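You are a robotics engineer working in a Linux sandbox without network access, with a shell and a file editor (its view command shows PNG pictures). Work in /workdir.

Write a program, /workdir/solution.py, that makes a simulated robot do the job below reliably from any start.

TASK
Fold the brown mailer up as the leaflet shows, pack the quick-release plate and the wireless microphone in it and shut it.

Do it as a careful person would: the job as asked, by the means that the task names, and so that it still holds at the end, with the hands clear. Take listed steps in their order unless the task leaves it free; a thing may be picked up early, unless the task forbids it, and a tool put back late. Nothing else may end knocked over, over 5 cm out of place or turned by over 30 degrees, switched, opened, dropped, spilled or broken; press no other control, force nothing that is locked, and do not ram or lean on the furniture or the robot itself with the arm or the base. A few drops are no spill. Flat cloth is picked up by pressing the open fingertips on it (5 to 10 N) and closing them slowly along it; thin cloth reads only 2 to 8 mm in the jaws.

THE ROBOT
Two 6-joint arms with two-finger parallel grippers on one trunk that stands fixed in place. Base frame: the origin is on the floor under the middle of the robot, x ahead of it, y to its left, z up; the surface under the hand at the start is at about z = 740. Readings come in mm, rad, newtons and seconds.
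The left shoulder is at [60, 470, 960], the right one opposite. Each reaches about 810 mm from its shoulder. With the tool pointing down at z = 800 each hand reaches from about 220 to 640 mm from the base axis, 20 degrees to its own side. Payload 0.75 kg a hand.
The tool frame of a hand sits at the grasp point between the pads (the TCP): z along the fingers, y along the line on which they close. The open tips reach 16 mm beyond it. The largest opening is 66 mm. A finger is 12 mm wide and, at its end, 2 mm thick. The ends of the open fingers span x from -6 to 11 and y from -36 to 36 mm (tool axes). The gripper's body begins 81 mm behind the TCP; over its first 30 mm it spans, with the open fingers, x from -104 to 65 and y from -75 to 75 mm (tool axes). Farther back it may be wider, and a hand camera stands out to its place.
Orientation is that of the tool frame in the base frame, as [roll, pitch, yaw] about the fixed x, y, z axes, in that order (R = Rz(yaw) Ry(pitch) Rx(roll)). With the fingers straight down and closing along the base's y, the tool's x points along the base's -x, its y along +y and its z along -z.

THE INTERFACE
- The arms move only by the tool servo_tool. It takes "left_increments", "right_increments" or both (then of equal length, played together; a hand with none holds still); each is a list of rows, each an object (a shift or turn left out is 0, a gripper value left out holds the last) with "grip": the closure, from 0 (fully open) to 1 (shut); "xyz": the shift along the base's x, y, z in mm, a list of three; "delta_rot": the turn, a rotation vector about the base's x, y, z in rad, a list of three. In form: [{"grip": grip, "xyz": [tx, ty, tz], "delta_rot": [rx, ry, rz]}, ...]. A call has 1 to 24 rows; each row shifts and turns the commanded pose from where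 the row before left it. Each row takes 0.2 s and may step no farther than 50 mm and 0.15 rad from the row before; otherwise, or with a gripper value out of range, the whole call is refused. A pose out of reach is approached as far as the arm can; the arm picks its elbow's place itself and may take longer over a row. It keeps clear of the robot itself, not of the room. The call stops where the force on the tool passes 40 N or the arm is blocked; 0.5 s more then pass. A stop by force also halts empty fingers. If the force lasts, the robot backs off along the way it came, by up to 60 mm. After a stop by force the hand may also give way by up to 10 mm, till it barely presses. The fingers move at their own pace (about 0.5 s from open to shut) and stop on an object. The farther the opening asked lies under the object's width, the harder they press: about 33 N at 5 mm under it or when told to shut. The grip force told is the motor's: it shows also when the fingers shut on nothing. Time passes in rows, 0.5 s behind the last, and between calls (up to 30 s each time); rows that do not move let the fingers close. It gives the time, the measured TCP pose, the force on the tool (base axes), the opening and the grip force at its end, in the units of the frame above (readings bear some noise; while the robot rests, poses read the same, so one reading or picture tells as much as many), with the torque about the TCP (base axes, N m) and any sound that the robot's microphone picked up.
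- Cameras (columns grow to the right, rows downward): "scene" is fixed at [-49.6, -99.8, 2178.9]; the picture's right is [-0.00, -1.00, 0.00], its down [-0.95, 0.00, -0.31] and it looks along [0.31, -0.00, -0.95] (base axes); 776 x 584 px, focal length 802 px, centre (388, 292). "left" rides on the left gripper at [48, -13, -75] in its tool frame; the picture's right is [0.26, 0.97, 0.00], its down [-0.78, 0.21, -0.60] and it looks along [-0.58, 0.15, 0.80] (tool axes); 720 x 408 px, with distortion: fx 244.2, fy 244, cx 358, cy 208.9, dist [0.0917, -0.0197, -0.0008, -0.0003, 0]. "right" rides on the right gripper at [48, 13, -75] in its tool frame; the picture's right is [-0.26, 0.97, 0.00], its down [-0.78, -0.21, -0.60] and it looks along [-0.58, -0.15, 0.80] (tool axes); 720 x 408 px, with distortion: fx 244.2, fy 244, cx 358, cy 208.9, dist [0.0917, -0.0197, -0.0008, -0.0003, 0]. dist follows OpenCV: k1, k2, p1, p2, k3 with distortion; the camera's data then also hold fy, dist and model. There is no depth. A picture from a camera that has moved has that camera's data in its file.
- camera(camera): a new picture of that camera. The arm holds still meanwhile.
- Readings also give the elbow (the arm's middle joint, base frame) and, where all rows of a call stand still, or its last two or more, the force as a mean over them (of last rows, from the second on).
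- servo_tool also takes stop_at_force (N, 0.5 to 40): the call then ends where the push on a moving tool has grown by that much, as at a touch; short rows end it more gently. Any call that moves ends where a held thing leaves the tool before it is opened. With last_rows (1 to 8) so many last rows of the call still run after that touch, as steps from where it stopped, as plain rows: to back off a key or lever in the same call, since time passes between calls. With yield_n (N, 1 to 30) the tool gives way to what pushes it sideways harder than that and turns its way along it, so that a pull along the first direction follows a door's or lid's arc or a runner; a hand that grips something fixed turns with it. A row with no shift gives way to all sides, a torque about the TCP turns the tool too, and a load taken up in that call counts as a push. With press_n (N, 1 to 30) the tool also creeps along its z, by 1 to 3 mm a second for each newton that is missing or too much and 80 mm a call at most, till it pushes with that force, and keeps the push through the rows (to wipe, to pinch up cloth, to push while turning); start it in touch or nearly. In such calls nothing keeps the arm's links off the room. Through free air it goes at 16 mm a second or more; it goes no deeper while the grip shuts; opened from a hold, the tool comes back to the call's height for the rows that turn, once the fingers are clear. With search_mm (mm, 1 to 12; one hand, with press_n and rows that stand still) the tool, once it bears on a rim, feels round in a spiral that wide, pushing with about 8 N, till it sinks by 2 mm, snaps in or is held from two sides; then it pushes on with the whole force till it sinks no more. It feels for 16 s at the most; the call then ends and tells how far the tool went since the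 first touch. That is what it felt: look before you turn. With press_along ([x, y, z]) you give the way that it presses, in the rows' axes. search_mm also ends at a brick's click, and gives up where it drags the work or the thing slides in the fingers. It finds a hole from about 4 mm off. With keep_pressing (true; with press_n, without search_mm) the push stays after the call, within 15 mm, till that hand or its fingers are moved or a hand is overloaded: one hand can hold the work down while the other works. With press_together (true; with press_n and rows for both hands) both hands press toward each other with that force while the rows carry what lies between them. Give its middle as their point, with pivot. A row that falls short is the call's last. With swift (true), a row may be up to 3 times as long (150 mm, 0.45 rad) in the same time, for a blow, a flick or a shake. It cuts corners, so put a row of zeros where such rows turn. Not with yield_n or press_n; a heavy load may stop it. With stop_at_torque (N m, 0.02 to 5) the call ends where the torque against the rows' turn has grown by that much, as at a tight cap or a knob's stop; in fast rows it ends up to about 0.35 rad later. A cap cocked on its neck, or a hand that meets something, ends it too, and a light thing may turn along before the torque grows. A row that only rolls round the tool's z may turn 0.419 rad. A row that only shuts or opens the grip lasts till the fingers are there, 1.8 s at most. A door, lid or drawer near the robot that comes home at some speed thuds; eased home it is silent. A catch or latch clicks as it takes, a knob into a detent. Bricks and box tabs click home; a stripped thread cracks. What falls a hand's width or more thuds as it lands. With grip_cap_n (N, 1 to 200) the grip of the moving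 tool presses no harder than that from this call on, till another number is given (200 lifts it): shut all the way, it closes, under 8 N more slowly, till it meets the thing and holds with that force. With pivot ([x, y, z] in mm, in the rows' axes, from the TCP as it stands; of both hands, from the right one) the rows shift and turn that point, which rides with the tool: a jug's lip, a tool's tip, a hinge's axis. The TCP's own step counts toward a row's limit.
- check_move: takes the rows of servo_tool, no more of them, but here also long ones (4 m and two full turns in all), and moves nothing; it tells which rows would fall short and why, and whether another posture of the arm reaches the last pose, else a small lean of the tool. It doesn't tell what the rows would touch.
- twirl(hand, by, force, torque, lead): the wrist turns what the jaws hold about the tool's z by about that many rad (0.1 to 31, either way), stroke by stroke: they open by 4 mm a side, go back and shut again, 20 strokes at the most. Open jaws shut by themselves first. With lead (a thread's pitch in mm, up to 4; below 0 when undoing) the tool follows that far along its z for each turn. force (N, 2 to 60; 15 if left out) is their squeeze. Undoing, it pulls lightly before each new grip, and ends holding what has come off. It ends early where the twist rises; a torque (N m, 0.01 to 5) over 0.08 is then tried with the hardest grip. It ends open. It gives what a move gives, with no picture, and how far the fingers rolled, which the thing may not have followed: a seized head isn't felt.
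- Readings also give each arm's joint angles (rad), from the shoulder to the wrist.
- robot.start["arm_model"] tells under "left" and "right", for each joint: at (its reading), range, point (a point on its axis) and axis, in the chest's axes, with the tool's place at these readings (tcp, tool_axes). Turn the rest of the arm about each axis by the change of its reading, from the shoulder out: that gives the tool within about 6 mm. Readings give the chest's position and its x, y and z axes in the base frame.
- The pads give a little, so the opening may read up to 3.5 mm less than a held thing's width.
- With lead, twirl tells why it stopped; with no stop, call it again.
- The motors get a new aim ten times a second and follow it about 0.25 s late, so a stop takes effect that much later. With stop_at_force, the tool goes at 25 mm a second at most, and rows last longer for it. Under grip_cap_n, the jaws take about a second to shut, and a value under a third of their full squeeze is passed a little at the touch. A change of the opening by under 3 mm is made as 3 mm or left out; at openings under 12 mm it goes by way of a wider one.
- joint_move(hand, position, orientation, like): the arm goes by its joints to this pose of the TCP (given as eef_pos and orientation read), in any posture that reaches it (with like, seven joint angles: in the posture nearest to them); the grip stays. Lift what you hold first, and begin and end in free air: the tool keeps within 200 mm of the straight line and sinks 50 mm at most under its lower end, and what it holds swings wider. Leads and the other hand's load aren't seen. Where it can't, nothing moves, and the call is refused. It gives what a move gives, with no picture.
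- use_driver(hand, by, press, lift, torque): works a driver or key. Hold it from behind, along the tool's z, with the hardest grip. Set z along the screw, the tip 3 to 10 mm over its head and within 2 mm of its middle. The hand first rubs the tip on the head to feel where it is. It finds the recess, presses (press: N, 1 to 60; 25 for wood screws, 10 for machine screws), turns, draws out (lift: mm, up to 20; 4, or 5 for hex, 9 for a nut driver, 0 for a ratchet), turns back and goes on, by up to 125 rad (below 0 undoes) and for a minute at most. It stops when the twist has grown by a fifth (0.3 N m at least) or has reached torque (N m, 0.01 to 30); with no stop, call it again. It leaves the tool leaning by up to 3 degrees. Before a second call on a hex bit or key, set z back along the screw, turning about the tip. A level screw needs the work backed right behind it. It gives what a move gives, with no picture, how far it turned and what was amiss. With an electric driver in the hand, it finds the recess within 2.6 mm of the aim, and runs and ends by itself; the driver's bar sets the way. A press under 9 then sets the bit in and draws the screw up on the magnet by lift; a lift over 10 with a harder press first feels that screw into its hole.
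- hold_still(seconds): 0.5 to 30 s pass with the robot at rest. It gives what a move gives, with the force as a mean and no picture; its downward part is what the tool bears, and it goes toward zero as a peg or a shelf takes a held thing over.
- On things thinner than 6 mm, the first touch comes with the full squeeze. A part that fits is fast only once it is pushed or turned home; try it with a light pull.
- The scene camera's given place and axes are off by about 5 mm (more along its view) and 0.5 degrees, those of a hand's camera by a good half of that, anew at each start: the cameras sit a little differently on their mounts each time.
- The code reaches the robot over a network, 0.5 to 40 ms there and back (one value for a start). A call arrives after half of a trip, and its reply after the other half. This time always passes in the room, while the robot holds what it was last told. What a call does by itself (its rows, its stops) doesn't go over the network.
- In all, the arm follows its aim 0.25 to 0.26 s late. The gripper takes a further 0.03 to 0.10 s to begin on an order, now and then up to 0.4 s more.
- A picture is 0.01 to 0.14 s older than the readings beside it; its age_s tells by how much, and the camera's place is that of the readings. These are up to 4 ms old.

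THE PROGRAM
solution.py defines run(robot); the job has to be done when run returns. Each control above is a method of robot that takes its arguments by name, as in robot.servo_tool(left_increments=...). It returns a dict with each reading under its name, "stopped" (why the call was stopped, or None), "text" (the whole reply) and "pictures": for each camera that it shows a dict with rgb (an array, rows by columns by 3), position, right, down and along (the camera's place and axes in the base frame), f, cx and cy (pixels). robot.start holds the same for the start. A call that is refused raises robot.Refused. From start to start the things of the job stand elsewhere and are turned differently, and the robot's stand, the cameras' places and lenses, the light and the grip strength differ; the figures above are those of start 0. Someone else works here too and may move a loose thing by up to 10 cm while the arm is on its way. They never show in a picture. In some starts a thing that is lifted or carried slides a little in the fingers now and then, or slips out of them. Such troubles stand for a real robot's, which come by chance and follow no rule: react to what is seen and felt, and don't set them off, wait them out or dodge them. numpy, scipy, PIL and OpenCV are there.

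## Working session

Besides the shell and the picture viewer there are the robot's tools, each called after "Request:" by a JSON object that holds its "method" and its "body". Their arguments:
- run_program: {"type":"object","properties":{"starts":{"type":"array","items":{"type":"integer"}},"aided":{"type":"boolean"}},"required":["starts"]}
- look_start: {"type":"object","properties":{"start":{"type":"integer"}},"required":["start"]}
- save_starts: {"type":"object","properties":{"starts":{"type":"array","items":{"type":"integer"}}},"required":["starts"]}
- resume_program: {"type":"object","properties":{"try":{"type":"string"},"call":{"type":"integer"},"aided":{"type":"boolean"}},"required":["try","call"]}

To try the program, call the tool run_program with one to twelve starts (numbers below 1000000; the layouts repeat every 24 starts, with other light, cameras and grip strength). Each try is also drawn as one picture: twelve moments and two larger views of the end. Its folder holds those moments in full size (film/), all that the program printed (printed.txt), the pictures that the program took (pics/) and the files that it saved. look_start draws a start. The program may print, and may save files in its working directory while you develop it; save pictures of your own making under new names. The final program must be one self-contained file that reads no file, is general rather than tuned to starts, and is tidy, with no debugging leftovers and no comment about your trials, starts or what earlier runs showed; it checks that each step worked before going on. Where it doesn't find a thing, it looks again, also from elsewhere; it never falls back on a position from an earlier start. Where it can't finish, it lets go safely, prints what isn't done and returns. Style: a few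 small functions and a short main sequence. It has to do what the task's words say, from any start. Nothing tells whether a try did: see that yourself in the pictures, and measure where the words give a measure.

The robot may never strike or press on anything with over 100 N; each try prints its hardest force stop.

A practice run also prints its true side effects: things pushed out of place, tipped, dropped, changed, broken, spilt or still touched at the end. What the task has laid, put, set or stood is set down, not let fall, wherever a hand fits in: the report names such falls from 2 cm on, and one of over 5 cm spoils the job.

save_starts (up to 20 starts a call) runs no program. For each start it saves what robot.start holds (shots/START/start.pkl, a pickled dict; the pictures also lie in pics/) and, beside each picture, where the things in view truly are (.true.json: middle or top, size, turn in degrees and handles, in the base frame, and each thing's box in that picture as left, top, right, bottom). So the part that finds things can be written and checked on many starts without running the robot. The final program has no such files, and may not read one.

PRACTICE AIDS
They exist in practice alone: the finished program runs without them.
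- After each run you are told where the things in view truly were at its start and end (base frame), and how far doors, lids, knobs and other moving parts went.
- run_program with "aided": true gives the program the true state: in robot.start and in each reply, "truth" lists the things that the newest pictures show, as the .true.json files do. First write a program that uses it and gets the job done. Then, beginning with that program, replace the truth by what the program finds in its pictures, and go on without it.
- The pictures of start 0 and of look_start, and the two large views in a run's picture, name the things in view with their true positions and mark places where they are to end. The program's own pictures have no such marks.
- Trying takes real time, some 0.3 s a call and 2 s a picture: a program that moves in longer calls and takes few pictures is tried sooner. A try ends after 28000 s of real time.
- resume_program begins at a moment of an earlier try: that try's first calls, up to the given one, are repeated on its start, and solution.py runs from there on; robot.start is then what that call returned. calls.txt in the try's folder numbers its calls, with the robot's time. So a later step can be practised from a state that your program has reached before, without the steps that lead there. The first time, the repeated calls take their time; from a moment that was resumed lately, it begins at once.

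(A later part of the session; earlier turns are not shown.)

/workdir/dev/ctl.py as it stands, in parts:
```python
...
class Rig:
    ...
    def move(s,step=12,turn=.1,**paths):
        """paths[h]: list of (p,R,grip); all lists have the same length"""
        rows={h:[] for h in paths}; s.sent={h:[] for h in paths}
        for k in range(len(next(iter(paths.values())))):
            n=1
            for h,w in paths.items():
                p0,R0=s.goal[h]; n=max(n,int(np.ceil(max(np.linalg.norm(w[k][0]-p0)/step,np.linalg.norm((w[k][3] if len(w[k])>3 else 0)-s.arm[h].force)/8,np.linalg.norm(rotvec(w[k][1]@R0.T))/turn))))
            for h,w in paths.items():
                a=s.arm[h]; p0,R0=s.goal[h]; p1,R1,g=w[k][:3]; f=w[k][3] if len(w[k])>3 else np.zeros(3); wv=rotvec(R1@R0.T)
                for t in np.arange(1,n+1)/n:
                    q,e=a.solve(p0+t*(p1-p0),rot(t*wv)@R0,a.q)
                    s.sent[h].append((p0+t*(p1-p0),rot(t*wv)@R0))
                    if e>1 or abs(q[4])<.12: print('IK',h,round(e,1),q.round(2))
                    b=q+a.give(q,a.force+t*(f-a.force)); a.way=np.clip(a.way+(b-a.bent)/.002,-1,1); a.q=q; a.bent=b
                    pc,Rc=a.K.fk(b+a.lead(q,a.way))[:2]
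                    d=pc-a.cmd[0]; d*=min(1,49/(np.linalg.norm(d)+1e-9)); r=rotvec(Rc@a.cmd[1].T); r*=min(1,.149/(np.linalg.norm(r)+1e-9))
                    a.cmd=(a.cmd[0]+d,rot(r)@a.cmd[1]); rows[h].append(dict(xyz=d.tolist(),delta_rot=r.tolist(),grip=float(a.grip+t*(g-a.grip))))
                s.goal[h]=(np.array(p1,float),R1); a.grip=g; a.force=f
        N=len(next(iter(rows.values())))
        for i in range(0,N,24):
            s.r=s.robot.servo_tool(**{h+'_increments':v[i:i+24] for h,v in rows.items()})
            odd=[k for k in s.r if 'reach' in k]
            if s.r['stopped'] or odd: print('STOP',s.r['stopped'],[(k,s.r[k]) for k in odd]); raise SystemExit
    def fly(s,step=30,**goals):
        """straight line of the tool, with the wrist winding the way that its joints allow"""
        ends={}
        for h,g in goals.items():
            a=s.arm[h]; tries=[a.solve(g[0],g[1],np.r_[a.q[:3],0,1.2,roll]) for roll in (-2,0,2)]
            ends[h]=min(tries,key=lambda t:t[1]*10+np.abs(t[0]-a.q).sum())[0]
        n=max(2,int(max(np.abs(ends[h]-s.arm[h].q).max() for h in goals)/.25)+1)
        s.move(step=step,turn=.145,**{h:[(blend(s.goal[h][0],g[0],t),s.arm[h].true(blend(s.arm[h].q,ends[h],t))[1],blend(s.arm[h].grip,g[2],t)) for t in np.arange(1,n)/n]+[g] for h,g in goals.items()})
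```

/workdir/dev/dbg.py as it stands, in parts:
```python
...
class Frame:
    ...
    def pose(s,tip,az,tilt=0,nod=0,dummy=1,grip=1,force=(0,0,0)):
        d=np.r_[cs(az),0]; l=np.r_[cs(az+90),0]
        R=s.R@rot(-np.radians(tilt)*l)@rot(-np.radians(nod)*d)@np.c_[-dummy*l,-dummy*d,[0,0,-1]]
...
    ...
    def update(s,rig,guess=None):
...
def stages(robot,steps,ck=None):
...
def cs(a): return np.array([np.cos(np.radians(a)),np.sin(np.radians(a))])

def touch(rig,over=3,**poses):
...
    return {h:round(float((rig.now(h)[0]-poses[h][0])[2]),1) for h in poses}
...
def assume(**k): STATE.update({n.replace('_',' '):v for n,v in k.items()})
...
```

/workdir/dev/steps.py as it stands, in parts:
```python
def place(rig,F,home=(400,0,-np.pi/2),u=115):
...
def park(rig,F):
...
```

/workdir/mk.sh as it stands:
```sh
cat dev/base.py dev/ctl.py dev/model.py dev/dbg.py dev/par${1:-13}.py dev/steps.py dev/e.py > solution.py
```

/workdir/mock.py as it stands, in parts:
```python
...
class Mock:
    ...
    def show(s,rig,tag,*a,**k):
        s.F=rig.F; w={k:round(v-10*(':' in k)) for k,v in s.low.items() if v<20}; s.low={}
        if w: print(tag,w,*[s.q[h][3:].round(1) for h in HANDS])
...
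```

```bash
cd /workdir && cat dev/dbg.py dev/par13.py dev/steps.py dev/e.py dev/e_back.py mock.py
```

```text
ORDER=['front wall','back wall','left front ear','left back ear','right front ear','right back ear','left outer wall','left wall top','left inner wall','right outer wall','right wall top','right inner wall','lid','left lid wing','right lid wing','tuck flap']
SHORT='F B lfe lbe rfe rbe lo lt li ro rt ri L lw rw T'.split()
def truths(rig): return {t['name'].replace('brown mailer','').strip():t for t in rig.r.get('truth',[])}
def show(rig,tag,pics=()):
    for c in pics: rig.r={**rig.r,**{k:v for k,v in rig.robot.camera(camera=c).items() if k in('truth',)}}
    T=truths(rig); b=T.get('',{})
    a=' '.join(f"{s}{T[n]['now']:.0f}" for s,n in zip(SHORT,ORDER) if n in T and abs(T[n]['now'])>.5)
    e=' '.join(f"{h[0]}{np.round(rig.now(h)[0]-rig.goal[h][0]).astype(int).tolist()}F{np.round(rig.r[h+'_ft_force']).astype(int).tolist()}".replace(' ','') for h in HANDS)
    snd=[str(v) for k,v in rig.r.items() if 'sound' in k or 'heard' in k]
    print(tag,b.get('centre'),b.get('yaw'),b.get('tilt'),'|',a,'|',e,*snd)
def dirn(az,el): az,el=np.radians([az,el]); return np.array([np.cos(az)*np.cos(el),np.sin(az)*np.cos(el),-np.sin(el)])
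class Frame:
    def __init__(s,x,y,a): s.set(x,y,a)
    def set(s,x,y,a): s.R=rot([0,0,a]); s.O=np.array([x,y,740.]); s.a=a
    def at(s,tip,az,el,roll=0,grip=1,off=0):
        """roll 0: closing direction horizontal, camera below; 90: tool y up"""
        R=s.R@tool(dirn(az,el),dirn(az+90,0))@rot([0,0,np.radians(roll)])
        return s.O+s.R@np.array(tip,float)-R@[3,off*33*(1-grip),16],R,grip
    def pose(s,tip,az,tilt=0,nod=0,dummy=1,grip=1,force=(0,0,0)):
        d=np.r_[cs(az),0]; l=np.r_[cs(az+90),0]
        R=s.R@rot(-np.radians(tilt)*l)@rot(-np.radians(nod)*d)@np.c_[-dummy*l,-dummy*d,[0,0,-1]]
        return s.O+s.R@np.array(tip,float)-R@[4,dummy*33*(1-grip),16],R,grip,s.R@np.array(force,float)
    def raw(s,tip,R,grip=1,off=0,force=(0,0,0)):
        R=s.R@R; return s.O+s.R@np.array(tip,float)-R@[4,off,16],R,grip,s.R@np.array(force,float)
    def update(s,rig,guess=None):
        T=truths(rig); A=[];B=[]
        ref={'':(0,0),'inside':(0,4)}; piv={'back wall':(0,61.5),'front wall':(0,-61.5),'left outer wall':(-98.2,0),'right outer wall':(98.2,0)}
        for k,v in piv.items():
            if k in T: A.append(complex(*v));B.append(complex(*T[k]['pivot'][:2]))
        if '' in T: A.append(0);B.append(complex(*T['']['centre'][:2]))
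        if len(A)<2:
            if guess is not None: s.set(*guess)
            print('no update'); return
        A=np.array(A);B=np.array(B); r=np.sum((B-B.mean())*np.conj(A-A.mean())); r/=abs(r); c=B.mean()-r*A.mean()
        s.set(c.real,c.imag,np.angle(r))
class Counted:
    def __init__(s,robot): s.robot=robot; s.n=0; s.start=robot.start
    def __getattr__(s,k):
        f=getattr(s.robot,k)
        if k=='Refused': return f
        def g(**a): s.n+=1; return f(**a)
        return g
def setup(robot):
    rig=Rig(Counted(robot))
    for h in HANDS: rig.arm[h].par=np.array(PAR[h]); rig.goal[h]=rig.now(h)
    return rig,Frame(*BLANK)
def stages(robot,steps,ck=None):
    if ck:
        D=pickle.load(open('/workdir/runs/'+ck,'rb')); rig=Rig.__new__(Rig); rig.robot=Counted(robot); rig.robot.n=D['n']; rig.r=robot.start; rig.goal=D['goal']; rig.arm={}
        for h in HANDS:
            rig.arm[h]=a=Arm.__new__(Arm); a.force=np.zeros(3); a.bent=D['arm'][h]['q']; a.__dict__.update(D['arm'][h]); a.K=Kin.__new__(Kin); a.K.__dict__.update(D['K'][h])
        F=Frame(*D['F'])
        if type(robot).__name__=='Mock': robot.sync(rig)
    else: rig,F=setup(robot)
    rig.F=F; RIG.append(rig)
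    for f in steps:
        f(rig,F); print('##',f.__name__,'call',rig.robot.n,'t',rig.r.get('time'))
        if not type(robot).__name__=='Mock': pickle.dump(dict(n=rig.robot.n,goal=rig.goal,F=(*F.O[:2],F.a),K={h:a.K.__dict__ for h,a in rig.arm.items()},arm={h:{k:v for k,v in a.__dict__.items() if k!='K'} for h,a in rig.arm.items()}),open(f.__name__+'.pkl','wb'))
def cs(a): return np.array([np.cos(np.radians(a)),np.sin(np.radians(a))])

def touch(rig,over=3,**poses):
    rig.move(**{h:[(p-[0,0,over],R,g)] for h,(p,R,g,*_) in poses.items()},step=8)
    return {h:round(float((rig.now(h)[0]-poses[h][0])[2]),1) for h in poses}
def blend(a,b,t): return a+(b-a)*t

STATE={}
def assume(**k): STATE.update({n.replace('_',' '):v for n,v in k.items()})
RIG=[]
# cam left [ 0.5 -3.8 -4.5]
# cam right [-2.7 -2.1 -1.3]
PAR= {'left': [-0.01914, 0.01077, -0.01947, 0.04748, -0.02551, -0.00228, -0.00046, 0.00429, 0.0068, -0.00254, -7.75781, -2.22537, 1.56112, 0.00163, -0.00408], 'right': [-0.00754, 0.02426, -0.0198, 0.01816, -0.02937, -0.02693, -0.00082, 0.0023, 0.01168, 0.00057, -8.99932, -0.00905, -0.2293, 0.00658, -0.00675]}
BLANK= [286.7187, -17.0704, -1.4804]
def place(rig,F,home=(400,0,-np.pi/2),u=115):
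    home=np.array(home)
    for i in range(3):
        rig.fly(**pair(F,u,0,30,6)); dz=touch(rig,**pair(F,u,0,3,6))
        G=Frame(*blend(np.array([*F.O[:2],F.a]),home,1.05)); A=pair(F,u,0,3,6,dz=dz); B=pair(G,u,0,3,6,dz=dz)
        f={h:(B[h][0]-A[h][0])/max(10,np.linalg.norm(B[h][0]-A[h][0]))*4-[0,0,7] for h in HANDS}
        go(rig,[{h:(*X[h][:3],f[h]) for h in HANDS} for X in (A,B)],step=10,turn=.04); show(rig,('drag',dz))
        go(rig,[B,pair(G,u,0,40,6)]); show(rig,'drag',['scene']); F.update(rig,home)
        if np.abs((np.array([*F.O[:2],F.a])-home)/[6,8,.04]).max()<1: break
def pair(F,u,v,z,tilt=2,grip=1,dz=None,dummy=1,nod=0):
    return {h:F.pose([-s*u,v,z+(dz[h] if dz else 0)],90-90*s,tilt,s*nod,s*dummy,grip) for h,s in SIDE.items()}
def go(rig,P,**k): rig.move(**{h:[p[h] for p in P] for h in P[0]},**k)
def pry(rig,F,hinge,edge,v,top):
    go(rig,[pair(F,edge+12,v,25)],step=20)
    dz=touch(rig,**pair(F,edge+10,v,0))
    r=edge-hinge-8
    arc=lambda t,r: pair(F,hinge+r*cs(t)[0],v,1.5+r*cs(t)[1],2+.4*t,dz=dz)
    go(rig,[pair(F,edge+10,v,-1,dz=dz),pair(F,edge-4,v,-.5,dz=dz)],step=4); show(rig,('in',dz))
    go(rig,[arc(t,r) for t in np.linspace(6,top,8)],step=8); show(rig,'up',['scene'])
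    go(rig,[arc(top*.6,r+12),arc(top*.3,r+30),pair(F,edge+35,v,40)]); show(rig,'off')
def ears(rig,F):
    pry(rig,F,95,151.5,-88,36); F.update(rig)
    pry(rig,F,95,151.5,88,36); F.update(rig)
def park(rig,F):
    T=truths(rig); W=Frame(0,0,0); P={}
    for h,n in (('left','quick-release plate'),('right','wireless microphone')):
        c=T[n]['centre']
        P[h]=(np.array(c[:2]),T[n]['yaw'])
    def G(h,xy,yaw,z,g):
        yaw=(yaw+90+20*SIDE[h]+90)%180-90-20*SIDE[h]
        return np.r_[xy,740+z+16],rot([0,0,np.radians(yaw)])@np.diag([-1.,1,-1]),g
    for h in HANDS: rig.jump(h,*G(h,*P[h],100,0)[:2])
    rig.move(**{h:[G(h,*P[h],40,0),G(h,*P[h],5,0),G(h,*P[h],5,.5),G(h,*P[h],5,.5),G(h,*P[h],5,.5),G(h,*P[h],14,.5)]+[G(h,[400,430*s],90,z,g) for z,g in((14,.5),(5,.5),(5,0),(5,0),(60,0))] for h,s in SIDE.items()},step=20)
    for h in HANDS: rig.move(**{h:[pair(F,115,0,100)[h]]},step=30)
def home(rig,F):
    assume(back=70,lid=18,tuck=0,right_wing=0,left_wing=0,front=0); place(rig,F,(400,0,-np.pi/2),195)
def front(rig,F):
    H=lambda z,u=70,f=0,fv=0,v=-35,tilt=35: F.pose([u,v,z],0,tilt,0,-1,1,(0,-fv,-f))
    W=lambda u,r,z,g=0,force=(0,0,0),az=0,el=30: F.pose([u,-(61.5+r),z],180-az,90-el,0,-1,g,force)
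    rig.fly(left=H(60,-60),right=W(175,52,50))
    rig.move(left=[H(15)],right=[W(168,52,15)],step=20); dz=touch(rig,left=H(3),right=W(168,52,1)); show(rig,('touch',dz))
    hz=3+dz['left']; dz=dz['right']+1
    rig.move(left=[H(hz,f=8)]*3,right=[W(172,52,dz+10),W(158,54,dz+4),W(100,54,dz+3)],step=10)
    rig.move(left=[H(hz,f=10)],right=[W(82,54,dz+4,0,(-3,0,2))],step=6); show(rig,'in2')
    def arc(th,f): return W(82,48*cs(th)[0]+6*cs(max(0,th-90))[0],dz+3+48*cs(th)[1],np.interp(th,[30,70],[0,1]),(0,f*cs(th)[1],f*cs(th)[0]),min(th*.3,15),np.interp(th,[60,150],[30,55]))
    ths=(6,12,22,35,48,60); rig.move(right=[arc(t,min(10,t*.9)) for t in ths],left=[H(hz,f=17,fv=7*cs(t)[1]) for t in ths],step=10); show(rig,60,['scene'])
    rig.move(right=[arc(35,10),arc(20,0),arc(20,0),arc(20,0),arc(20,0)],left=[H(hz,f=15,fv=4),H(hz,f=8),H(15),H(15,60,v=18,tilt=42),H(hz,60,f=10,v=18,tilt=42)],step=14); show(rig,'hop')
    H2=lambda t: H(hz,60,f=17,fv=7*cs(t)[1],v=18,tilt=42)
    for ths in ((30,45,60),(75,90,105),(120,135),(148,),(160,),(172,)):
        rig.move(right=[arc(t,np.interp(t,[130,172],[10,20])) for t in ths],left=[H2(t) for t in ths],step=10); show(rig,ths[-1],['scene'] if ths[-1]==172 else [])
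    ths=(150,130,110,95,80); rig.move(right=[arc(t,np.interp(t,[80,95],[0,10])) for t in ths],left=[H2(t) for t in ths[:-1]]+[H2(0)],step=12); show(rig,'back')
    p=arc(70,0); rig.move(right=[p,(p[0]+F.R@[90,0,30],*p[1:])],left=[H2(0),H(hz,60,v=18,tilt=42)]); rig.move(left=[H(80,-60,v=0)]); show(rig,'out',['scene']); F.update(rig)
def run(robot): stages(robot,[home,front],'035_start13/back2.pkl')
def home(rig,F): place(rig,F,(385,0,-np.pi/2))
def crease(rig,F,s,top,name):
    """s=1: back wall, -1: front wall"""
    H=lambda z,u=70,f=0,fv=0: F.pose([u,s*35,z],0,30,0,-1,1,(0,s*fv,-f))
    W=lambda u,r,z,g=0,force=(0,0,0),az=0: F.pose([u,s*(61.5+r),z],180+s*az,60,0,s,g,force)
    rig.fly(left=H(60,-60),right=W(175,52,50))
    rig.move(left=[H(15)],right=[W(168,52,15)],step=20); dz=touch(rig,left=H(3),right=W(168,52,1)); show(rig,('touch',dz))
    hz=3+dz['left']; dz=dz['right']+1
    rig.move(left=[H(hz,f=8)]*3,right=[W(172,52,dz+10),W(158,54,dz+4),W(100,54,dz+3)],step=10)
    rig.move(left=[H(hz,f=10)],right=[W(82,54,dz+4,0,(-3,0,2))],step=6); show(rig,'in2')
    def arc(th,f): return W(82,48*cs(th)[0]+6,dz+3+48*cs(th)[1],0,(-1,-s*f*cs(th)[1],f*cs(th)[0]),th*.5)
    for ths in ((6,12,22),np.linspace(30,top,3)):
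        rig.move(right=[arc(t,min(10,t*.9)) for t in ths],left=[H(hz,f=17,fv=7*cs(t)[1]) for t in ths],step=10); assume(**{name:ths[-1]}); show(rig,ths[-1],['scene'])
    rest=.55*(top-10); assume(**{name:rest})
    p=arc(rest-8,0); rig.move(right=[arc(rest+12,10),arc(rest,0),p,(p[0]+F.R@[90,0,10],*p[1:])],left=[H(hz,f=15,fv=4),H(hz,f=8),H(hz,f=8),H(25)],step=14); show(rig,'out',['scene']); F.update(rig)
def back1(rig,F):
    assume(back=0,lid=0,tuck=0,right_wing=0,left_wing=0); crease(rig,F,1,40,'back')
def back2(rig,F):
    assume(back=18,lid=0,tuck=0,right_wing=0,left_wing=0)
    H=lambda z,u=30,f=0,fv=0: F.pose([u,-15,z],0,15,0,-1,1,(0,fv,-f))
    def W(th,gap,ft=0,fr=0,d=24,off=1.5):
        phi=np.interp(th,[20,45,90,130,150,168],[26,14,0,-18,-30,-42])
        rad=np.r_[0,cs(th)]; n=np.r_[0,cs(th+90)]; u=np.array([1.,0,0]); out=cs(phi)[0]*u+cs(phi)[1]*n
        R=np.c_[rad,np.cross(-out,rad),-out]
        return F.raw([87.3+d,61.5-12*(1-cs(max(th-95,0))[0]),1.5+12*cs(max(th-98,0))[1]]+136*rad-off*n,R,1-gap/66,-np.sign(R[:,1]@n)*gap/2,ft*n-fr*rad)
    rig.fly(left=H(20),right=W(18,66,d=90,off=10))
    rig.move(left=[H(3),H(3,f=14)],right=[W(18,66,d=60,off=18),W(18,66,off=22)],step=16); show(rig,'in',['right'])
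    assume(back=90)
    rig.move(right=[W(22,60,2,off=12),W(36,30,3.7,off=6),W(50,0,3.7)]+[W(t,0,3.7,max(0,t-60)*.27) for t in (60,75,90)],left=[H(3,f=14,fv=2)]*6,step=14); show(rig,90,['scene'])
    rig.move(left=[H(3),H(30),F.pose([-230,-30,60],0,10,0,-1)],step=25); show(rig,'free')
    for ths in ((100,110,120),(130,140,150),(158,166,173)):
        rig.move(right=[W(t,np.interp(t,[140,160],[0,24]),3.7,np.interp(t,[110,160],[8,0])) for t in ths],step=14); assume(back=ths[-1]); show(rig,ths[-1],['scene'] if ths[-1]==173 else [])
    assume(back=90)
    rig.move(right=[W(t,np.interp(t,[140,160],[0,24]),np.interp(t,[86,100],[0,3.7]),np.interp(t,[86,100,110,160],[0,8,8,0])) for t in (166,158,150,140,130,120,110,100,86)],step=14); show(rig,'up')
    p=W(86,0); rig.move(right=[(p[0],p[1],.5),(p[0]-70*p[1][:,2],p[1],.5)]); show(rig,'end',['scene']); F.update(rig)
def front1(rig,F):
    assume(back=85,lid=0,tuck=0,right_wing=0,left_wing=0,front=0); crease(rig,F,-1,50,'front')
def run(robot): stages(robot,[ears,back1,back2,front1],'033_start13/home.pkl')
import sys,pickle,runpy,numpy as np
sys.path.insert(0,'dev')
from base import *
exec(open('dev/ctl.py').read().split('class Arm')[0])
import shape
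class Mock:
    class Refused(Exception): pass
    def __init__(s,n):
        s.start=pickle.load(open(f'shots/{n}/start.pkl','rb')); s.start['truth']=__import__('json').load(open(f'shots/{n}/pics/000_scene.true.json'))['things']; s.K={h:Kin(s.start['arm_model'][h]) for h in HANDS}
        s.q={h:joints(s.start,h) for h in HANDS}; s.c={h:pose(s.start,h) for h in HANDS}; s.g={h:0 for h in HANDS}; s.t=0; s.n=0
    def reply(s):
        r=dict(stopped=None,text='',time=s.t,pictures={}); s.n+=1
        for h in HANDS:
            p,R=s.K[h].fk(s.q[h])[:2]
            r.update({h+'_eef_pos':p,h+'_orientation':Rot.from_matrix(R).as_euler('xyz'),h+'_joint angles':np.insert(s.q[h],2,0),h+'_ft_force':np.zeros(3),h+'_width':66*(1-s.g[h])})
        return r
    def joint_move(s,hand,position,orientation,like):
        s.c[hand]=(np.array(position),Rot.from_euler('xyz',orientation).as_matrix()); s.q[hand],e=s.K[hand].ik(*s.c[hand],np.delete(like,2)); s.t+=2
        print('  jump',hand,s.q[hand].round(2),round(e,1),'wrist',s.K[hand].fk(s.q[hand])[2][4].round()); return s.reply()
    def servo_tool(s,**k):
        s.rig=s.G['RIG'][0]; s.F=s.rig.F
        if s.rig.sent is not s.last: s.last=s.rig.sent; s.i=0
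        for i in range(max(len(v) for n,v in k.items() if 'incr' in n)):
            for h,row in [(h,k[h+'_increments'][i]) for h in HANDS if h+'_increments' in k]:
                p,R=s.c[h]; s.c[h]=(p+row.get('xyz',0),rot(row.get('delta_rot',[0,0,0]))@R); s.g[h]=row.get('grip',s.g[h])
                a=s.K[h]; q,e=a.ik(*s.c[h],s.q[h]); g=gravity(*a.fk(q)[2:],s.c[h][1]); s.q[h]=q+np.array([0,2.8*g[1],1.4*g[2],0,0,0])/1000
            s.check()
        for h in HANDS: s.q[h]=s.rig.arm[h].q
        s.t+=.5+.2*max(len(v) for n,v in k.items() if 'incr' in n); return s.reply()
    def check(s):
        P={h:s.rig.sent[h][min(s.i,len(s.rig.sent[h])-1)] if h in s.rig.sent else s.rig.goal[h] for h in HANDS}; s.i+=1; C={h:shape.cloud(h,s.g[h])@P[h][1].T+P[h][0] for h in HANDS}
        m=dict(hands=min(shape.dist(h,s.g[h],*P[h],C[o]) for h,o in(HANDS,HANDS[::-1])))
        for h in HANDS:
            c=C[h]; m['plat'+h[0]]=np.maximum(c[:,0]-176,c[:,2]-838).min(); m['low'+h[0]]=c[1000:,2].min()-740; m['J6'+h[0]]=(3.14-abs(s.q[h][5]))*50; m['J4'+h[0]]=(3.14-abs(s.q[h][3]))*50; m['J5'+h[0]]=abs(s.q[h][4])*50; m['elb'+h[0]]=s.q[h][2]*40
        if s.F is not None:
            T=s.G['folded'](s.G['STATE'])
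            for n,v in s.G['STATE'].items():
                X=(s.grid(n)@T[n][0].T+T[n][1])@s.F.R.T+s.F.O
                for h in HANDS: m[h[0]+':'+n]=shape.dist(h,s.g[h],*P[h],X,body=True)+10
        s.low={k:min(v,s.low.get(k,999)) for k,v in m.items()}
    def show(s,rig,tag,*a,**k):
        s.F=rig.F; w={k:round(v-10*(':' in k)) for k,v in s.low.items() if v<20}; s.low={}
        if w: print(tag,w,*[s.q[h][3:].round(1) for h in HANDS])
    low={}; F=None; last=None
    def grid(s,n):
        o=np.array(s.G['PANELS'][n][3],float); e=np.concatenate([np.linspace(a,b,6) for a,b in zip(o,np.roll(o,1,0))]); c=o.mean(0)
        e=np.concatenate([c+(e-c)*k for k in(1,.7,.35)]); return np.c_[e,0*e[:,0]]
    def camera(s,camera): s.n+=1; return dict(pictures={camera:s.start['pictures'][camera]},truth=[])
    def check_move(s,**k): return dict(text='')
    def sync(s,rig):
        for h,a in rig.arm.items(): s.c[h]=a.cmd; s.q[h]=a.q; s.g[h]=a.grip
        rig.r=s.reply()
    def hold_still(s,seconds): s.t+=seconds; return s.reply()
if __name__=='__main__':
    m=Mock(int(sys.argv[1]) if len(sys.argv)>1 else 13); G=runpy.run_path('solution.py'); G['run'].__globals__['show']=m.show; m.G=G['run'].__globals__; G['run'](m); print('time',round(m.t),'calls',m.n)
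```

```bash
cd /workdir && ls v | tail -40; ls runs; ls runs/035_start13 runs/035_start13/pics runs/035_start13/film; cat shots/13/pics/000_scene.true.json | head -c 6000
```

```text
a.png
leaf.png
scenes0.png
scenes1.png
scenes2.png
scenesb0.png
scenesb1.png
003_start3
004_start13
004_start5
005_start13
006_start13
007_start13
008_start13
009_start13
010_start13
011_start13
012_start13
013_start13
014_start13
015_start13
016_start13
017_start13
018_start13
019_start13
020_start13
021_start13
022_start13
023_start13
024_start13
025_start13
026_start13
027_start13
028_start13
029_start13
030_start13
031_start13
032_start13
033_start13
034_start13
035_start13
runs/035_start13:
back1.pkl
back2.pkl
calls.txt
ears.pkl
film
film.png
pics
printed.txt
solution.py

runs/035_start13/film:
00_15s.png
01_26s.png
02_33s.png
03_39s.png
04_50s.png
05_60s.png
06_62s.png
07_72s.png
08_77s.png
09_89s.png
10_95s.png
11_104s.png

runs/035_start13/pics:
018_scene.json
018_scene.png
024_scene.json
024_scene.png
031_scene.json
031_scene.png
043_scene.json
043_scene.png
045_scene.json
045_scene.png
047_scene.json
047_scene.png
050_right.json
050_right.png
053_scene.json
053_scene.png
059_scene.json
059_scene.png
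063_scene.json
063_scene.png
{"time_s": 0.0, "things": [{"name": "brown mailer", "centre": [287.0, -17.0, 741.0], "size": [196.0, 123.0, 3.0], "yaw": -85.0, "tilt": 0, "foot_top_z": [740.0, 743.0], "box": [264, 285, 393, 372]}, {"name": "quick-release plate", "centre": [507.0, 217.0, 748.0], "size": [50.0, 90.0, 17.0], "yaw": 1.0, "tilt": 0, "foot_top_z": [740.0, 756.0], "box": [182, 152, 243, 192]}, {"name": "brown mailer inside", "top": [291.0, -17.0, 743.0], "size": [152.0, 96.0], "yaw": -85.0}, {"name": "wireless microphone", "centre": [451.0, -298.0, 749.0], "size": [46.0, 50.0, 18.0], "yaw": 132.0, "tilt": 0, "foot_top_z": [740.0, 758.0]}, {"name": "brown mailer left back ear", "centre": [367.0, 113.0, 741.0], "handles": [[361.0, 135.0, 741.0]], "moves": "turns", "axis": [1.0, 0.09, 0.0], "pivot": [372.0, 86.0, 741.0], "now": 0.0, "shut_open": [90.0, 0.0], "box": [239, 249, 278, 284]}, {"name": "brown mailer left lid wing", "centre": [461.0, 110.0, 741.0], "handles": [[472.0, 133.0, 741.0]], "moves": "turns", "axis": [1.0, 0.09, 0.0], "pivot": [461.0, 86.0, 741.0], "now": 0.0, "shut_open": [90.0, 0.0], "box": [253, 180, 289, 246]}, {"name": "brown mailer left wall top", "centre": [272.0, 147.0, 741.0], "moves": "turns", "axis": [1.0, 0.09, 0.0], "pivot": [272.0, 144.0, 741.0], "now": 0.0, "shut_open": [90.0, 0.0], "box": [221, 284, 233, 357]}, {"name": "brown mailer left inner wall", "centre": [269.0, 181.0, 741.0], "handles": [[267.0, 204.0, 741.0]], "moves": "turns", "axis": [1.0, 0.09, 0.0], "pivot": [272.0, 150.0, 741.0], "now": 0.0, "shut_open": [90.0, 0.0], "box": [183, 283, 229, 356]}, {"name": "brown mailer left outer wall", "centre": [275.0, 112.0, 741.0], "moves": "turns", "axis": [1.0, 0.09, 0.0], "pivot": [278.0, 81.0, 741.0], "now": 0.0, "shut_open": [90.0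, 0.0], "box": [225, 282, 272, 362]}, {"name": "brown mailer back wall", "centre": [380.0, -9.0, 741.0], "moves": "turns", "axis": [0.09, -1.0, 0.0], "pivot": [348.0, -12.0, 741.0], "now": -0.0, "shut_open": [90.0, 0.0], "box": [274, 247, 395, 295]}, {"name": "brown mailer lid", "centre": [470.0, 0.0, 741.0], "moves": "turns", "axis": [0.09, -1.0, 0.0], "pivot": [411.0, -6.0, 741.0], "now": -0.0, "shut_open": [90.0, 0.0], "box": [282, 176, 396, 256]}, {"name": "brown mailer left front ear", "centre": [184.0, 97.0, 741.0], "handles": [[186.0, 119.0, 741.0]], "moves": "turns", "axis": [1.0, 0.09, 0.0], "pivot": [185.0, 69.0, 741.0], "now": -0.0, "shut_open": [90.0, 0.0], "box": [228, 361, 266, 388]}, {"name": "brown mailer tuck flap", "centre": [558.0, 7.0, 741.0], "handles": [[578.0, 9.0, 741.0]], "moves": "turns", "axis": [0.09, -1.0, 0.0], "pivot": [530.0, 5.0, 741.0], "now": -0.0, "shut_open": [90.0, 0.0], "box": [293, 144, 394, 185]}, {"name": "brown mailer right inner wall", "centre": [305.0, -215.0, 741.0], "handles": [[307.0, -239.0, 741.0]], "moves": "turns", "axis": [-1.0, -0.09, 0.0], "pivot": [302.0, -184.0, 741.0], "now": 0.0, "shut_open": [90.0, 0.0], "box": [430, 301, 473, 375]}, {"name": "brown mailer right wall top", "centre": [302.0, -181.0, 741.0], "moves": "turns", "axis": [-1.0, -0.09, 0.0], "pivot": [301.0, -178.0, 741.0], "now": 0.0, "shut_open": [90.0, 0.0], "box": [426, 300, 436, 374]}, {"name": "brown mailer right outer wall", "centre": [298.0, -147.0, 741.0], "moves": "turns", "axis": [-1.0, -0.09, 0.0], "pivot": [296.0, -115.0, 741.0], "now": 0.0, "shut_open": [90.0, 0.0], "box": [387, 295, 432, 376]}]}
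```

View /workdir/start0/pics/000_scene.png

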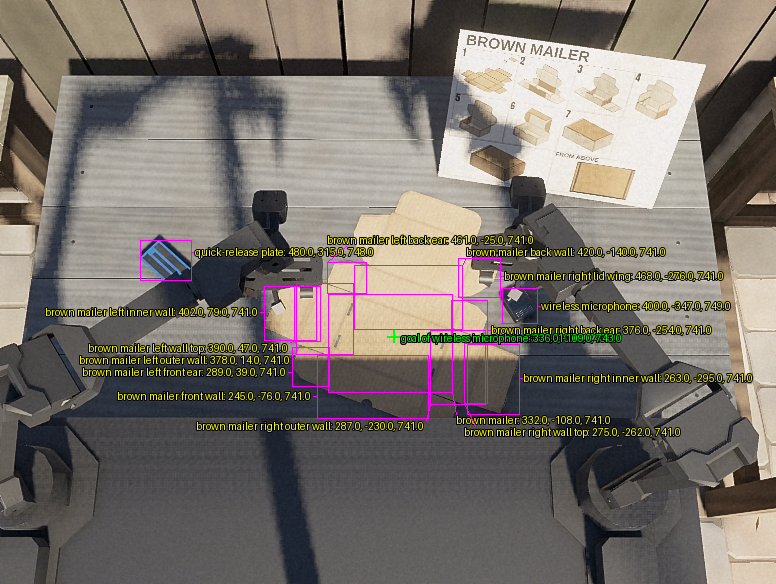

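View /workdir/v/leaf.png

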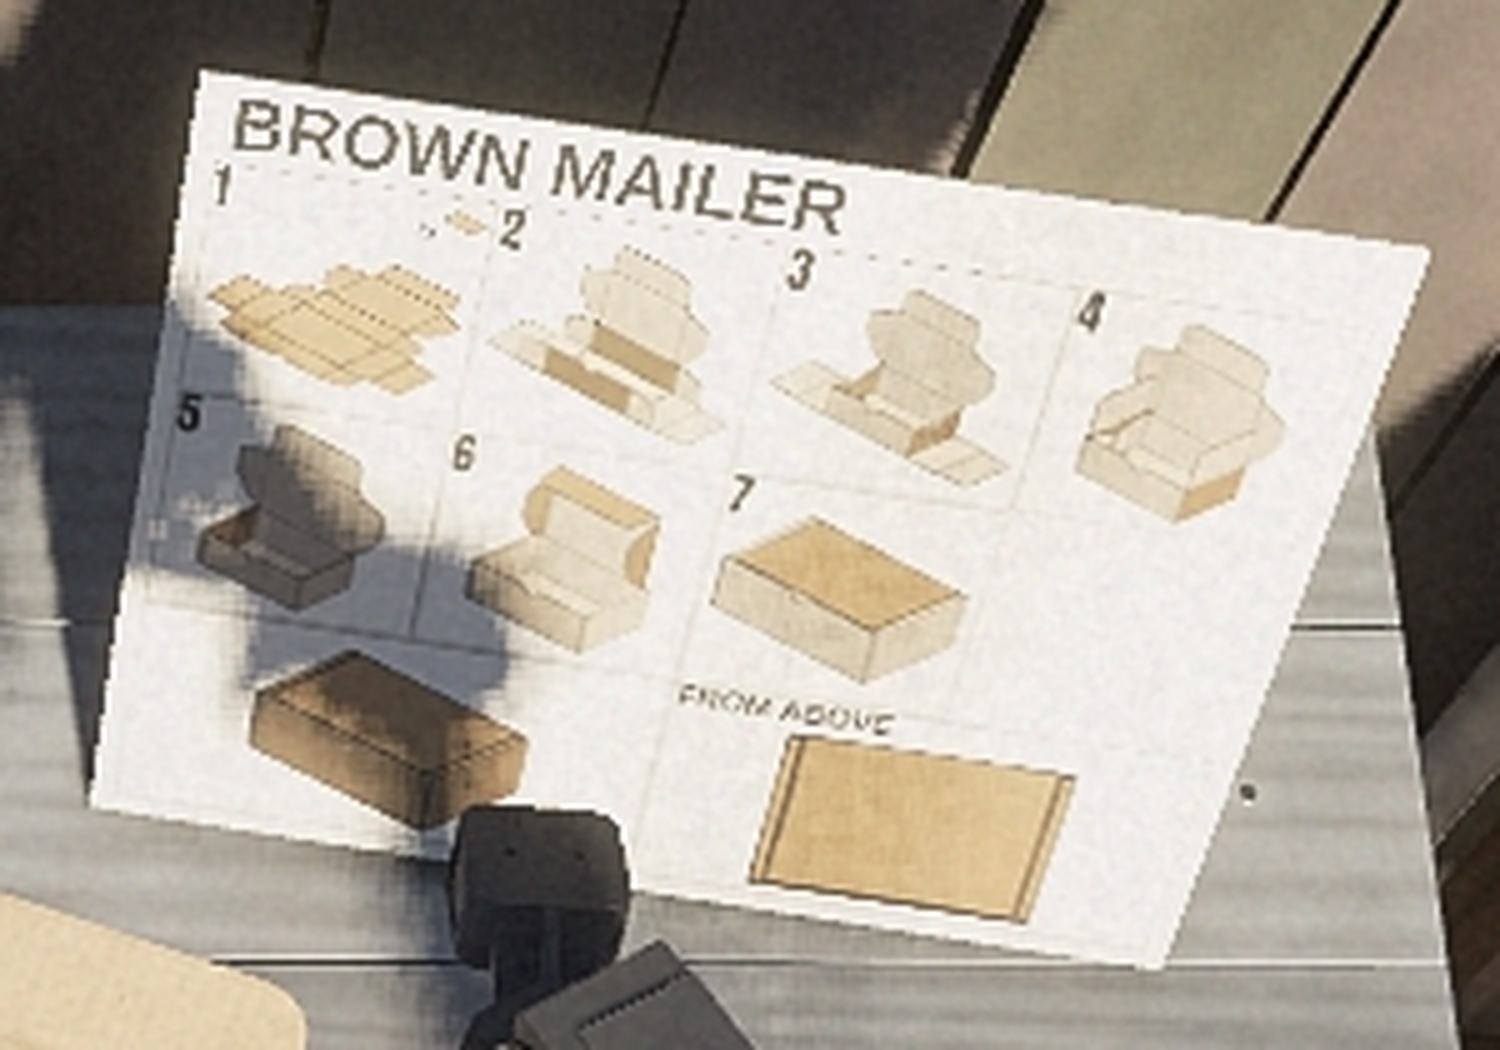

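View /workdir/runs/035_start13/film.png

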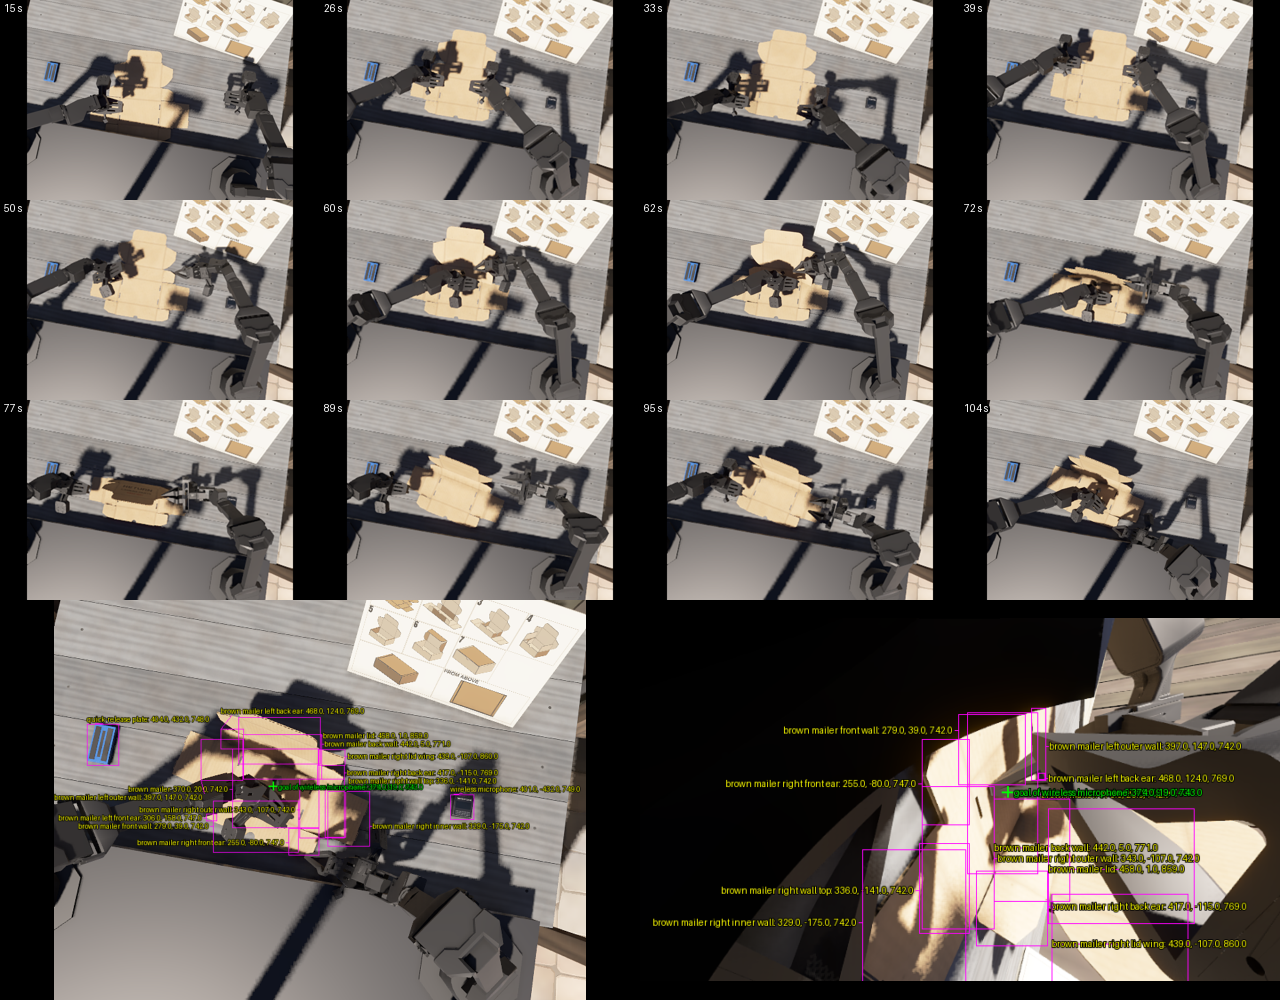

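```bash
cd /workdir && cat runs/035_start13/printed.txt; cat dev/shape.py
```

```text
('in', {'left': 0.6, 'right': -1.2}) [384.0, 0.0, 742.0] -89.0 0 |  | l[1,4,1]F[-5,12,5] r[1,-4,0]F[-7,-15,10]
up [384.0, -1.0, 742.0] -89.0 0 | lfe31 rfe32 | l[0,8,-3]F[6,3,0] r[1,-9,-1]F[6,-5,2]
off [383.0, -2.0, 742.0] -89.0 0 | lfe11 rfe12 | l[0,0,0]F[-1,1,-7] r[0,0,2]F[-1,-2,-8]
('in', {'left': 0.2, 'right': -1.3}) [383.0, -3.0, 741.0] -89.0 0 |  | l[2,4,0]F[-11,14,5] r[3,-6,1]F[-14,-14,9]
up [384.0, -1.0, 742.0] -90.0 0 | lbe33 rbe34 | l[4,10,1]F[12,-3,0] r[4,-9,1]F[12,2,-1]
off [383.0, 0.0, 741.0] -90.0 0 | lfe11 lbe11 rbe12 | l[2,1,2]F[-2,2,-7] r[3,1,3]F[3,1,-5]
## ears call 23 t 44.4
('touch', {'left': -1.2, 'right': -0.8}) [383.0, -2.0, 741.0] -90.0 0 | lfe11 lbe11 rfe12 rbe12 | l[-1,-2,2]F[-9,12,7] r[1,2,2]F[-16,-6,11]
in2 [381.0, 0.0, 741.0] -88.0 0 | B6 lbe11 rfe12 rbe26 L-1 | l[-2,0,0]F[4,-4,15] r[2,-4,-4]F[-12,-12,3]
22 [380.0, 0.0, 741.0] -88.0 0 | B31 lbe11 rfe12 rbe25 lo1 L-1 | l[-2,1,0]F[4,-10,17] r[-3,-1,-2]F[-15,-11,-1]
40.0 [381.0, 1.0, 741.0] -87.0 0 | B48 lbe11 rfe12 rbe26 L-7 rw-13 | l[-1,1,0]F[-1,-5,14] r[-5,0,-4]F[-13,-9,-3]
out [371.0, 6.0, 742.0] -91.0 0 | F1 B17 lbe11 rfe12 rbe13 L-1 rw-1 | l[2,-4,5]F[9,-10,-7] r[-4,1,0]F[12,4,-7]
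## back1 call 35 t 64.8
in [371.0, 6.0, 741.0] -91.0 0 | F1 B17 lfe11 rfe12 rbe13 L-1 rw-1 | l[-2,2,0]F[6,-7,14] r[-2,0,-3]F[-13,-6,6]
90 [372.0, 6.0, 741.0] -92.0 0 | F1 B90 lfe11 rfe12 rbe13 L2 | l[-1,1,-1]F[0,-5,13] r[-4,4,-1]F[12,8,-4]
free [368.0, 5.0, 742.0] -92.0 0 | B89 lfe11 lbe11 rbe13 L2 | l[-2,1,-1]F[8,-6,-4] r[-6,4,-1]F[8,4,-2]
120 [362.0, 1.0, 745.0] -90.0 0 | lbe11 rbe13 lo-3 lt2 li1 ro-3 rt3 L10 rw-10 | l[-2,2,-1]F[8,-5,-3] r[4,1,3]F[10,2,0]
150 [352.0, 2.0, 742.0] -89.0 0 | lbe-3 rfe12 rbe-3 lo-1 lt1 li1 rt1 L14 rw-9 | l[-2,3,-1]F[6,-5,-4] r[0,1,2]F[9,3,-4]
173 [347.0, -1.0, 742.0] -91.0 0 | F1 lbe-9 rfe12 rbe-9 lt1 li1 ro1 L51 rw-8 | l[-2,3,-1]F[6,-4,-4] r[2,2,1]F[6,3,6]
up [370.0, 20.0, 743.0] -102.0 1 | B68 lfe11 rbe-2 lt1 li1 L18 rw-9 | l[-2,3,-1]F[4,-4,-4] r[-3,0,-3]F[-9,-3,5]
end [370.0, 20.0, 742.0] -102.0 0 | lfe11 lbe-2 rbe-2 lt1 li1 L18 rw-9 | l[-2,3,0]F[4,-4,-4] r[0,0,1]F[9,3,-8]
## back2 call 48 t 89.2
IK left 5.2 [0.74 0.51 1.82 0.72 0.71 3.05]
IK left 11.3 [0.78 0.55 1.78 0.72 0.7  3.05]
IK left 17.8 [0.81 0.59 1.73 0.72 0.69 3.05]
IK left 24.7 [0.85 0.63 1.68 0.71 0.68 3.05]
IK left 32.1 [0.88 0.67 1.63 0.7  0.67 3.05]
IK left 39.9 [0.91 0.71 1.57 0.68 0.67 3.05]
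IK left 48.2 [0.94 0.76 1.5  0.66 0.67 3.05]
IK left 57.0 [0.97 0.8  1.43 0.64 0.68 3.05]
IK left 55.3 [0.97 0.81 1.43 0.65 0.67 3.05]
IK left 53.7 [0.97 0.82 1.43 0.66 0.66 3.05]
IK left 52.0 [0.97 0.84 1.43 0.67 0.65 3.05]
STOP None [('right hand out of reach, approached as far as the arm can', "row 2 (row 2: the arm would meet the robot's body; short by 5.0 mm and 0.0 rad)")]
import numpy as np
def boxes(h,g):
    o=33*(1-g); s=-13 if h=='left' else 13; B=[]
    for k in(-1,1):
        for a,b,x0,x1,y in((0,10,-3,11,5),(10,25,-8,14,11),(25,45,-13,18,19),(45,90,-22,23,26)): B.append((x0,x1,min(k*o,k*(o+y)),max(k*o,k*(o+y)),a,b))
    B+=[(-22,22,-75,75,90,122),(22,66,s-15,s+15,91,115),(-40,30,-35,35,120,165),(-65,-40,-20,20,130,150),(-110,-62,-25,25,112,165),(-35,35,-35,35,165,230)]
    B=np.array(B,float); return np.c_[B[:,0],B[:,2],16-B[:,5]],np.c_[B[:,1],B[:,3],16-B[:,4]]
def cloud(h,g):
    lo,hi=boxes(h,g); t=np.stack(np.meshgrid(*[np.linspace(0,1,5)]*3),-1).reshape(-1,3)
    return (lo[:,None]+t*(hi-lo)[:,None]).reshape(-1,3)
def dist(h,g,p,R,P,body=False):
    lo,hi=boxes(h,g)
    if body: lo,hi=lo[8:],hi[8:]
    pass; Q=((P-p)@R)[:,None]; d=np.maximum(lo-Q,Q-hi)
    return (np.linalg.norm(np.maximum(d,0),axis=2)+np.minimum(d.max(2),0)).min()
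```

```bash
cd /workdir && python3 - <<'E'
import re
s=open('dev/ctl.py').read()
s=s.replace("if e>1 or abs(q[4])<.12: print('IK',h,round(e,1),q.round(2))","if (e>1 or abs(q[4])<.12) and not warned: warned=True; print('IK',h,round(e,1),q.round(2))")
s=s.replace("rows={h:[] for h in paths}; s.sent","warned=False; rows={h:[] for h in paths}; s.sent")
s=s.replace("t[1]*10+np.abs(t[0]-a.q).sum())","t[1]*10+np.abs(t[0]-a.q).sum()+40*max(0,abs(t[0][5])-2.7))")
open('dev/ctl.py','w').write(s)
E
cat > dev/e.py <<'E'
def home(rig,F): place(rig,F,(400,0,-np.pi/2))
def front(rig,F):
    assume(back=0,lid=0,tuck=0,right_wing=0,left_wing=0,front=0)
    H=lambda z,u=68,f=0,fv=0: F.pose([u,0,z],90,-12,28,1,1,(0,-fv,-f))
    W=lambda u,r,z,g=0,force=(0,0,0),az=0,el=30: F.pose([u,-(61.5+r),z],180-az,90-el,0,-1,g,force)
    rig.fly(left=H(60,-60),right=W(175,52,50))
    rig.move(left=[H(15)],right=[W(168,52,15)],step=20); dz=touch(rig,left=H(3),right=W(168,52,1)); show(rig,('touch',dz))
    hz=3+dz['left']; dz=dz['right']+1
    rig.move(left=[H(hz,f=8)]*3,right=[W(172,52,dz+10),W(158,54,dz+4),W(100,54,dz+3)],step=10)
    rig.move(left=[H(hz,f=12)],right=[W(82,54,dz+4,0,(-3,0,2))],step=6); show(rig,'in2')
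    def arc(th,f): return W(82,50*cs(th)[0]+6*cs(th)[1],dz+3+50*cs(th)[1]-3*cs(th)[0]*(th>90),np.interp(th,[75,105],[0,1]),(0,f*cs(th)[1],f*cs(th)[0]),min(th*.3,20),np.interp(th,[60,150],[30,50]))
    for ths in ((6,12,22),(35,48,60),(75,90,105),(120,135),(148,),(160,)):
        rig.move(right=[arc(t,np.interp(t,[0,11,130,160],[0,10,10,24])) for t in ths],left=[H(hz,f=18,fv=7*cs(t)[1]) for t in ths],step=10); assume(front=min(ths[-1],140)); show(rig,ths[-1],['scene'] if ths[-1] in(60,160) else [])
    ths=(140,125,110,95,80); assume(front=90); rig.move(right=[arc(t,np.interp(t,[70,140],[0,10])) for t in ths],left=[H(hz,f=16,fv=np.interp(t,[70,140],[0,7])) for t in ths],step=12); show(rig,'back')
    assume(front=72); p=arc(80,0); q=arc(60,0); rig.move(right=[(q[0],p[1],p[2]),(q[0]+F.R@[100,-10,40],*p[1:3])],left=[H(hz,f=8),H(10)]); rig.move(left=[H(90,-100)],step=25); show(rig,'out',['scene']); F.update(rig)
def run(robot): stages(robot,[home,ears,front],'031_start13/park.pkl')
E
sh mk.sh; python3 mock.py | grep -v update; grep -h "li[0-9]" runs/01[4-8]*/printed.txt | cut -c1-120 | head -30
```

```text
## home call 10 t 8.0
## ears call 20 t 25.6
('touch', {'left': -3.0, 'right': -3.0}) {'lowr': 7} [0.5 1.1 2.2] [ 2.   1.  -1.4]
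in2 {'lowr': 10} [0.5 1.1 2.2] [ 2.1  0.9 -1.2]
22 {'lowr': 15} [0.5 1.1 2.2] [ 2.3  0.8 -1.2]
105 {'hands': 10} [0.5 1.1 2.2] [ 2.3  0.5 -1.1]
135 {'hands': 19, 'J5r': 17} [0.5 1.1 2.2] [ 1.9  0.4 -0.7]
148 {'hands': 12, 'J5r': 15, 'l:front': 7} [0.5 1.1 2.2] [ 1.7  0.3 -0.5]
160 {'hands': 12, 'J5r': 15, 'l:front': 10} [0.5 1.1 2.2] [ 1.7  0.3 -0.5]
back {'hands': 11, 'J5r': 17} [0.5 1.1 2.2] [ 2.5  0.6 -1.2]
out {'hands': 15} [0.6 1.  1.9] [ 2.2  0.7 -1.1]
## front call 34 t 50.99999999999999
time 51 calls 29
30 [287.0, -16.0, 741.0] -85.0 0 | lt11 li12 rt12 ri12 | l[-2,7,-5]F[5,1,-4] r[1,-6,-3]F[7,-3,-3]
60 [287.0, -16.0, 742.0] -85.0 0 | lt5 li56 rt7 ri52 | l[-1,1,3]F[3,0,5] r[1,-3,4]F[4,-4,6]
90 [289.0, -18.0, 742.0] -85.0 0 | lt6 li81 ro10 rt12 ri67 | l[1,-1,4]F[0,-1,10] r[0,-2,-2]F[1,0,4]
off [281.0, 44.0, 745.0] -85.0 2 | lbe1 rfe1 lo6 lt6 li60 ro1 ri31 lw1 | l[-1,-1,-1]F[8,-6,-7] r[-2,0,-2]F[7,4,-7]
wait [280.0, 45.0, 745.0] -85.0 2 | lbe1 rfe1 lo6 lt6 li60 ro1 ri31 lw1 | l[-2,0,-1]F[5,-6,-6] r[-3,-1,-2]F[5,3,-6]
wait [280.0, 45.0, 746.0] -85.0 2 | lbe1 rfe1 lo6 lt6 li60 ro1 ri31 lw1 | l[-2,0,-1]F[4,-3,-6] r[-3,-1,-1]F[4,1,-6]
low [288.0, 18.0, 742.0] -83.0 0 | lbe1 rfe1 rbe1 li39 ri31 lw1 | l[-2,1,1]F[-4,4,6] r[-2,-1,0]F[-6,-4,6]
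120 [297.0, -8.0, 741.0] -80.0 0 | lbe1 rfe1 rbe1 lo9 lt12 li115 ro5 rt12 ri97 | l[1,2,-1]F[-6,10,5] r[1,-2,0]F[-7,-8,4]
back [297.0, -12.0, 742.0] -81.0 0 | lfe1 lbe1 rfe1 rbe1 lo1 lt1 li58 ro1 rt1 ri48 lw1 | l[1,-1,1]F[2,-4,4] r[0,-1,-1]F[
150 [299.0, -10.0, 741.0] -80.0 0 | lfe1 lbe1 rfe1 rbe1 lo1 lt8 li147 rt10 ri140 | l[0,0,-1]F[-6,10,4] r[1,-2,-1]F[-7,-1
back [299.0, -8.0, 742.0] -81.0 0 | lfe1 lbe1 rfe1 rbe1 lt1 li75 ro1 rt1 ri71 lw1 | l[2,0,1]F[3,-3,4] r[0,-1,0]F[3,2,4]
175 [300.0, -12.0, 741.0] -80.0 0 | lfe1 lbe1 rfe1 rbe1 lt24 li154 rt26 ri154 | l[0,1,1]F[-4,10,6] r[0,-1,1]F[-8,-10,7]
back [299.0, -12.0, 741.0] -80.0 0 | lfe1 lbe1 rfe1 rbe1 lt9 li84 rt10 ri82 lw1 | l[1,-1,1]F[3,-4,4] r[1,0,0]F[3,2,4]
wait [299.0, -12.0, 741.0] -80.0 0 | lfe1 lbe1 rfe1 rbe1 lt9 li84 rt10 ri82 lw1 | l[-1,1,-1]F[0,-2,4] r[-1,0,-1]F[0,0,2]
wait [299.0, -12.0, 741.0] -80.0 0 | lfe1 lbe1 rfe1 rbe1 lt9 li84 rt10 ri82 lw1 | l[-1,1,-1]F[0,0,3] r[-2,-1,-2]F[-1,0,4
end [299.0, -12.0, 741.0] -80.0 0 | lfe1 lbe1 rfe1 rbe1 lt9 li84 rt10 ri82 lw1 | l[-1,1,-1]F[0,0,3] r[-2,-1,-2]F[-1,0,4]
```

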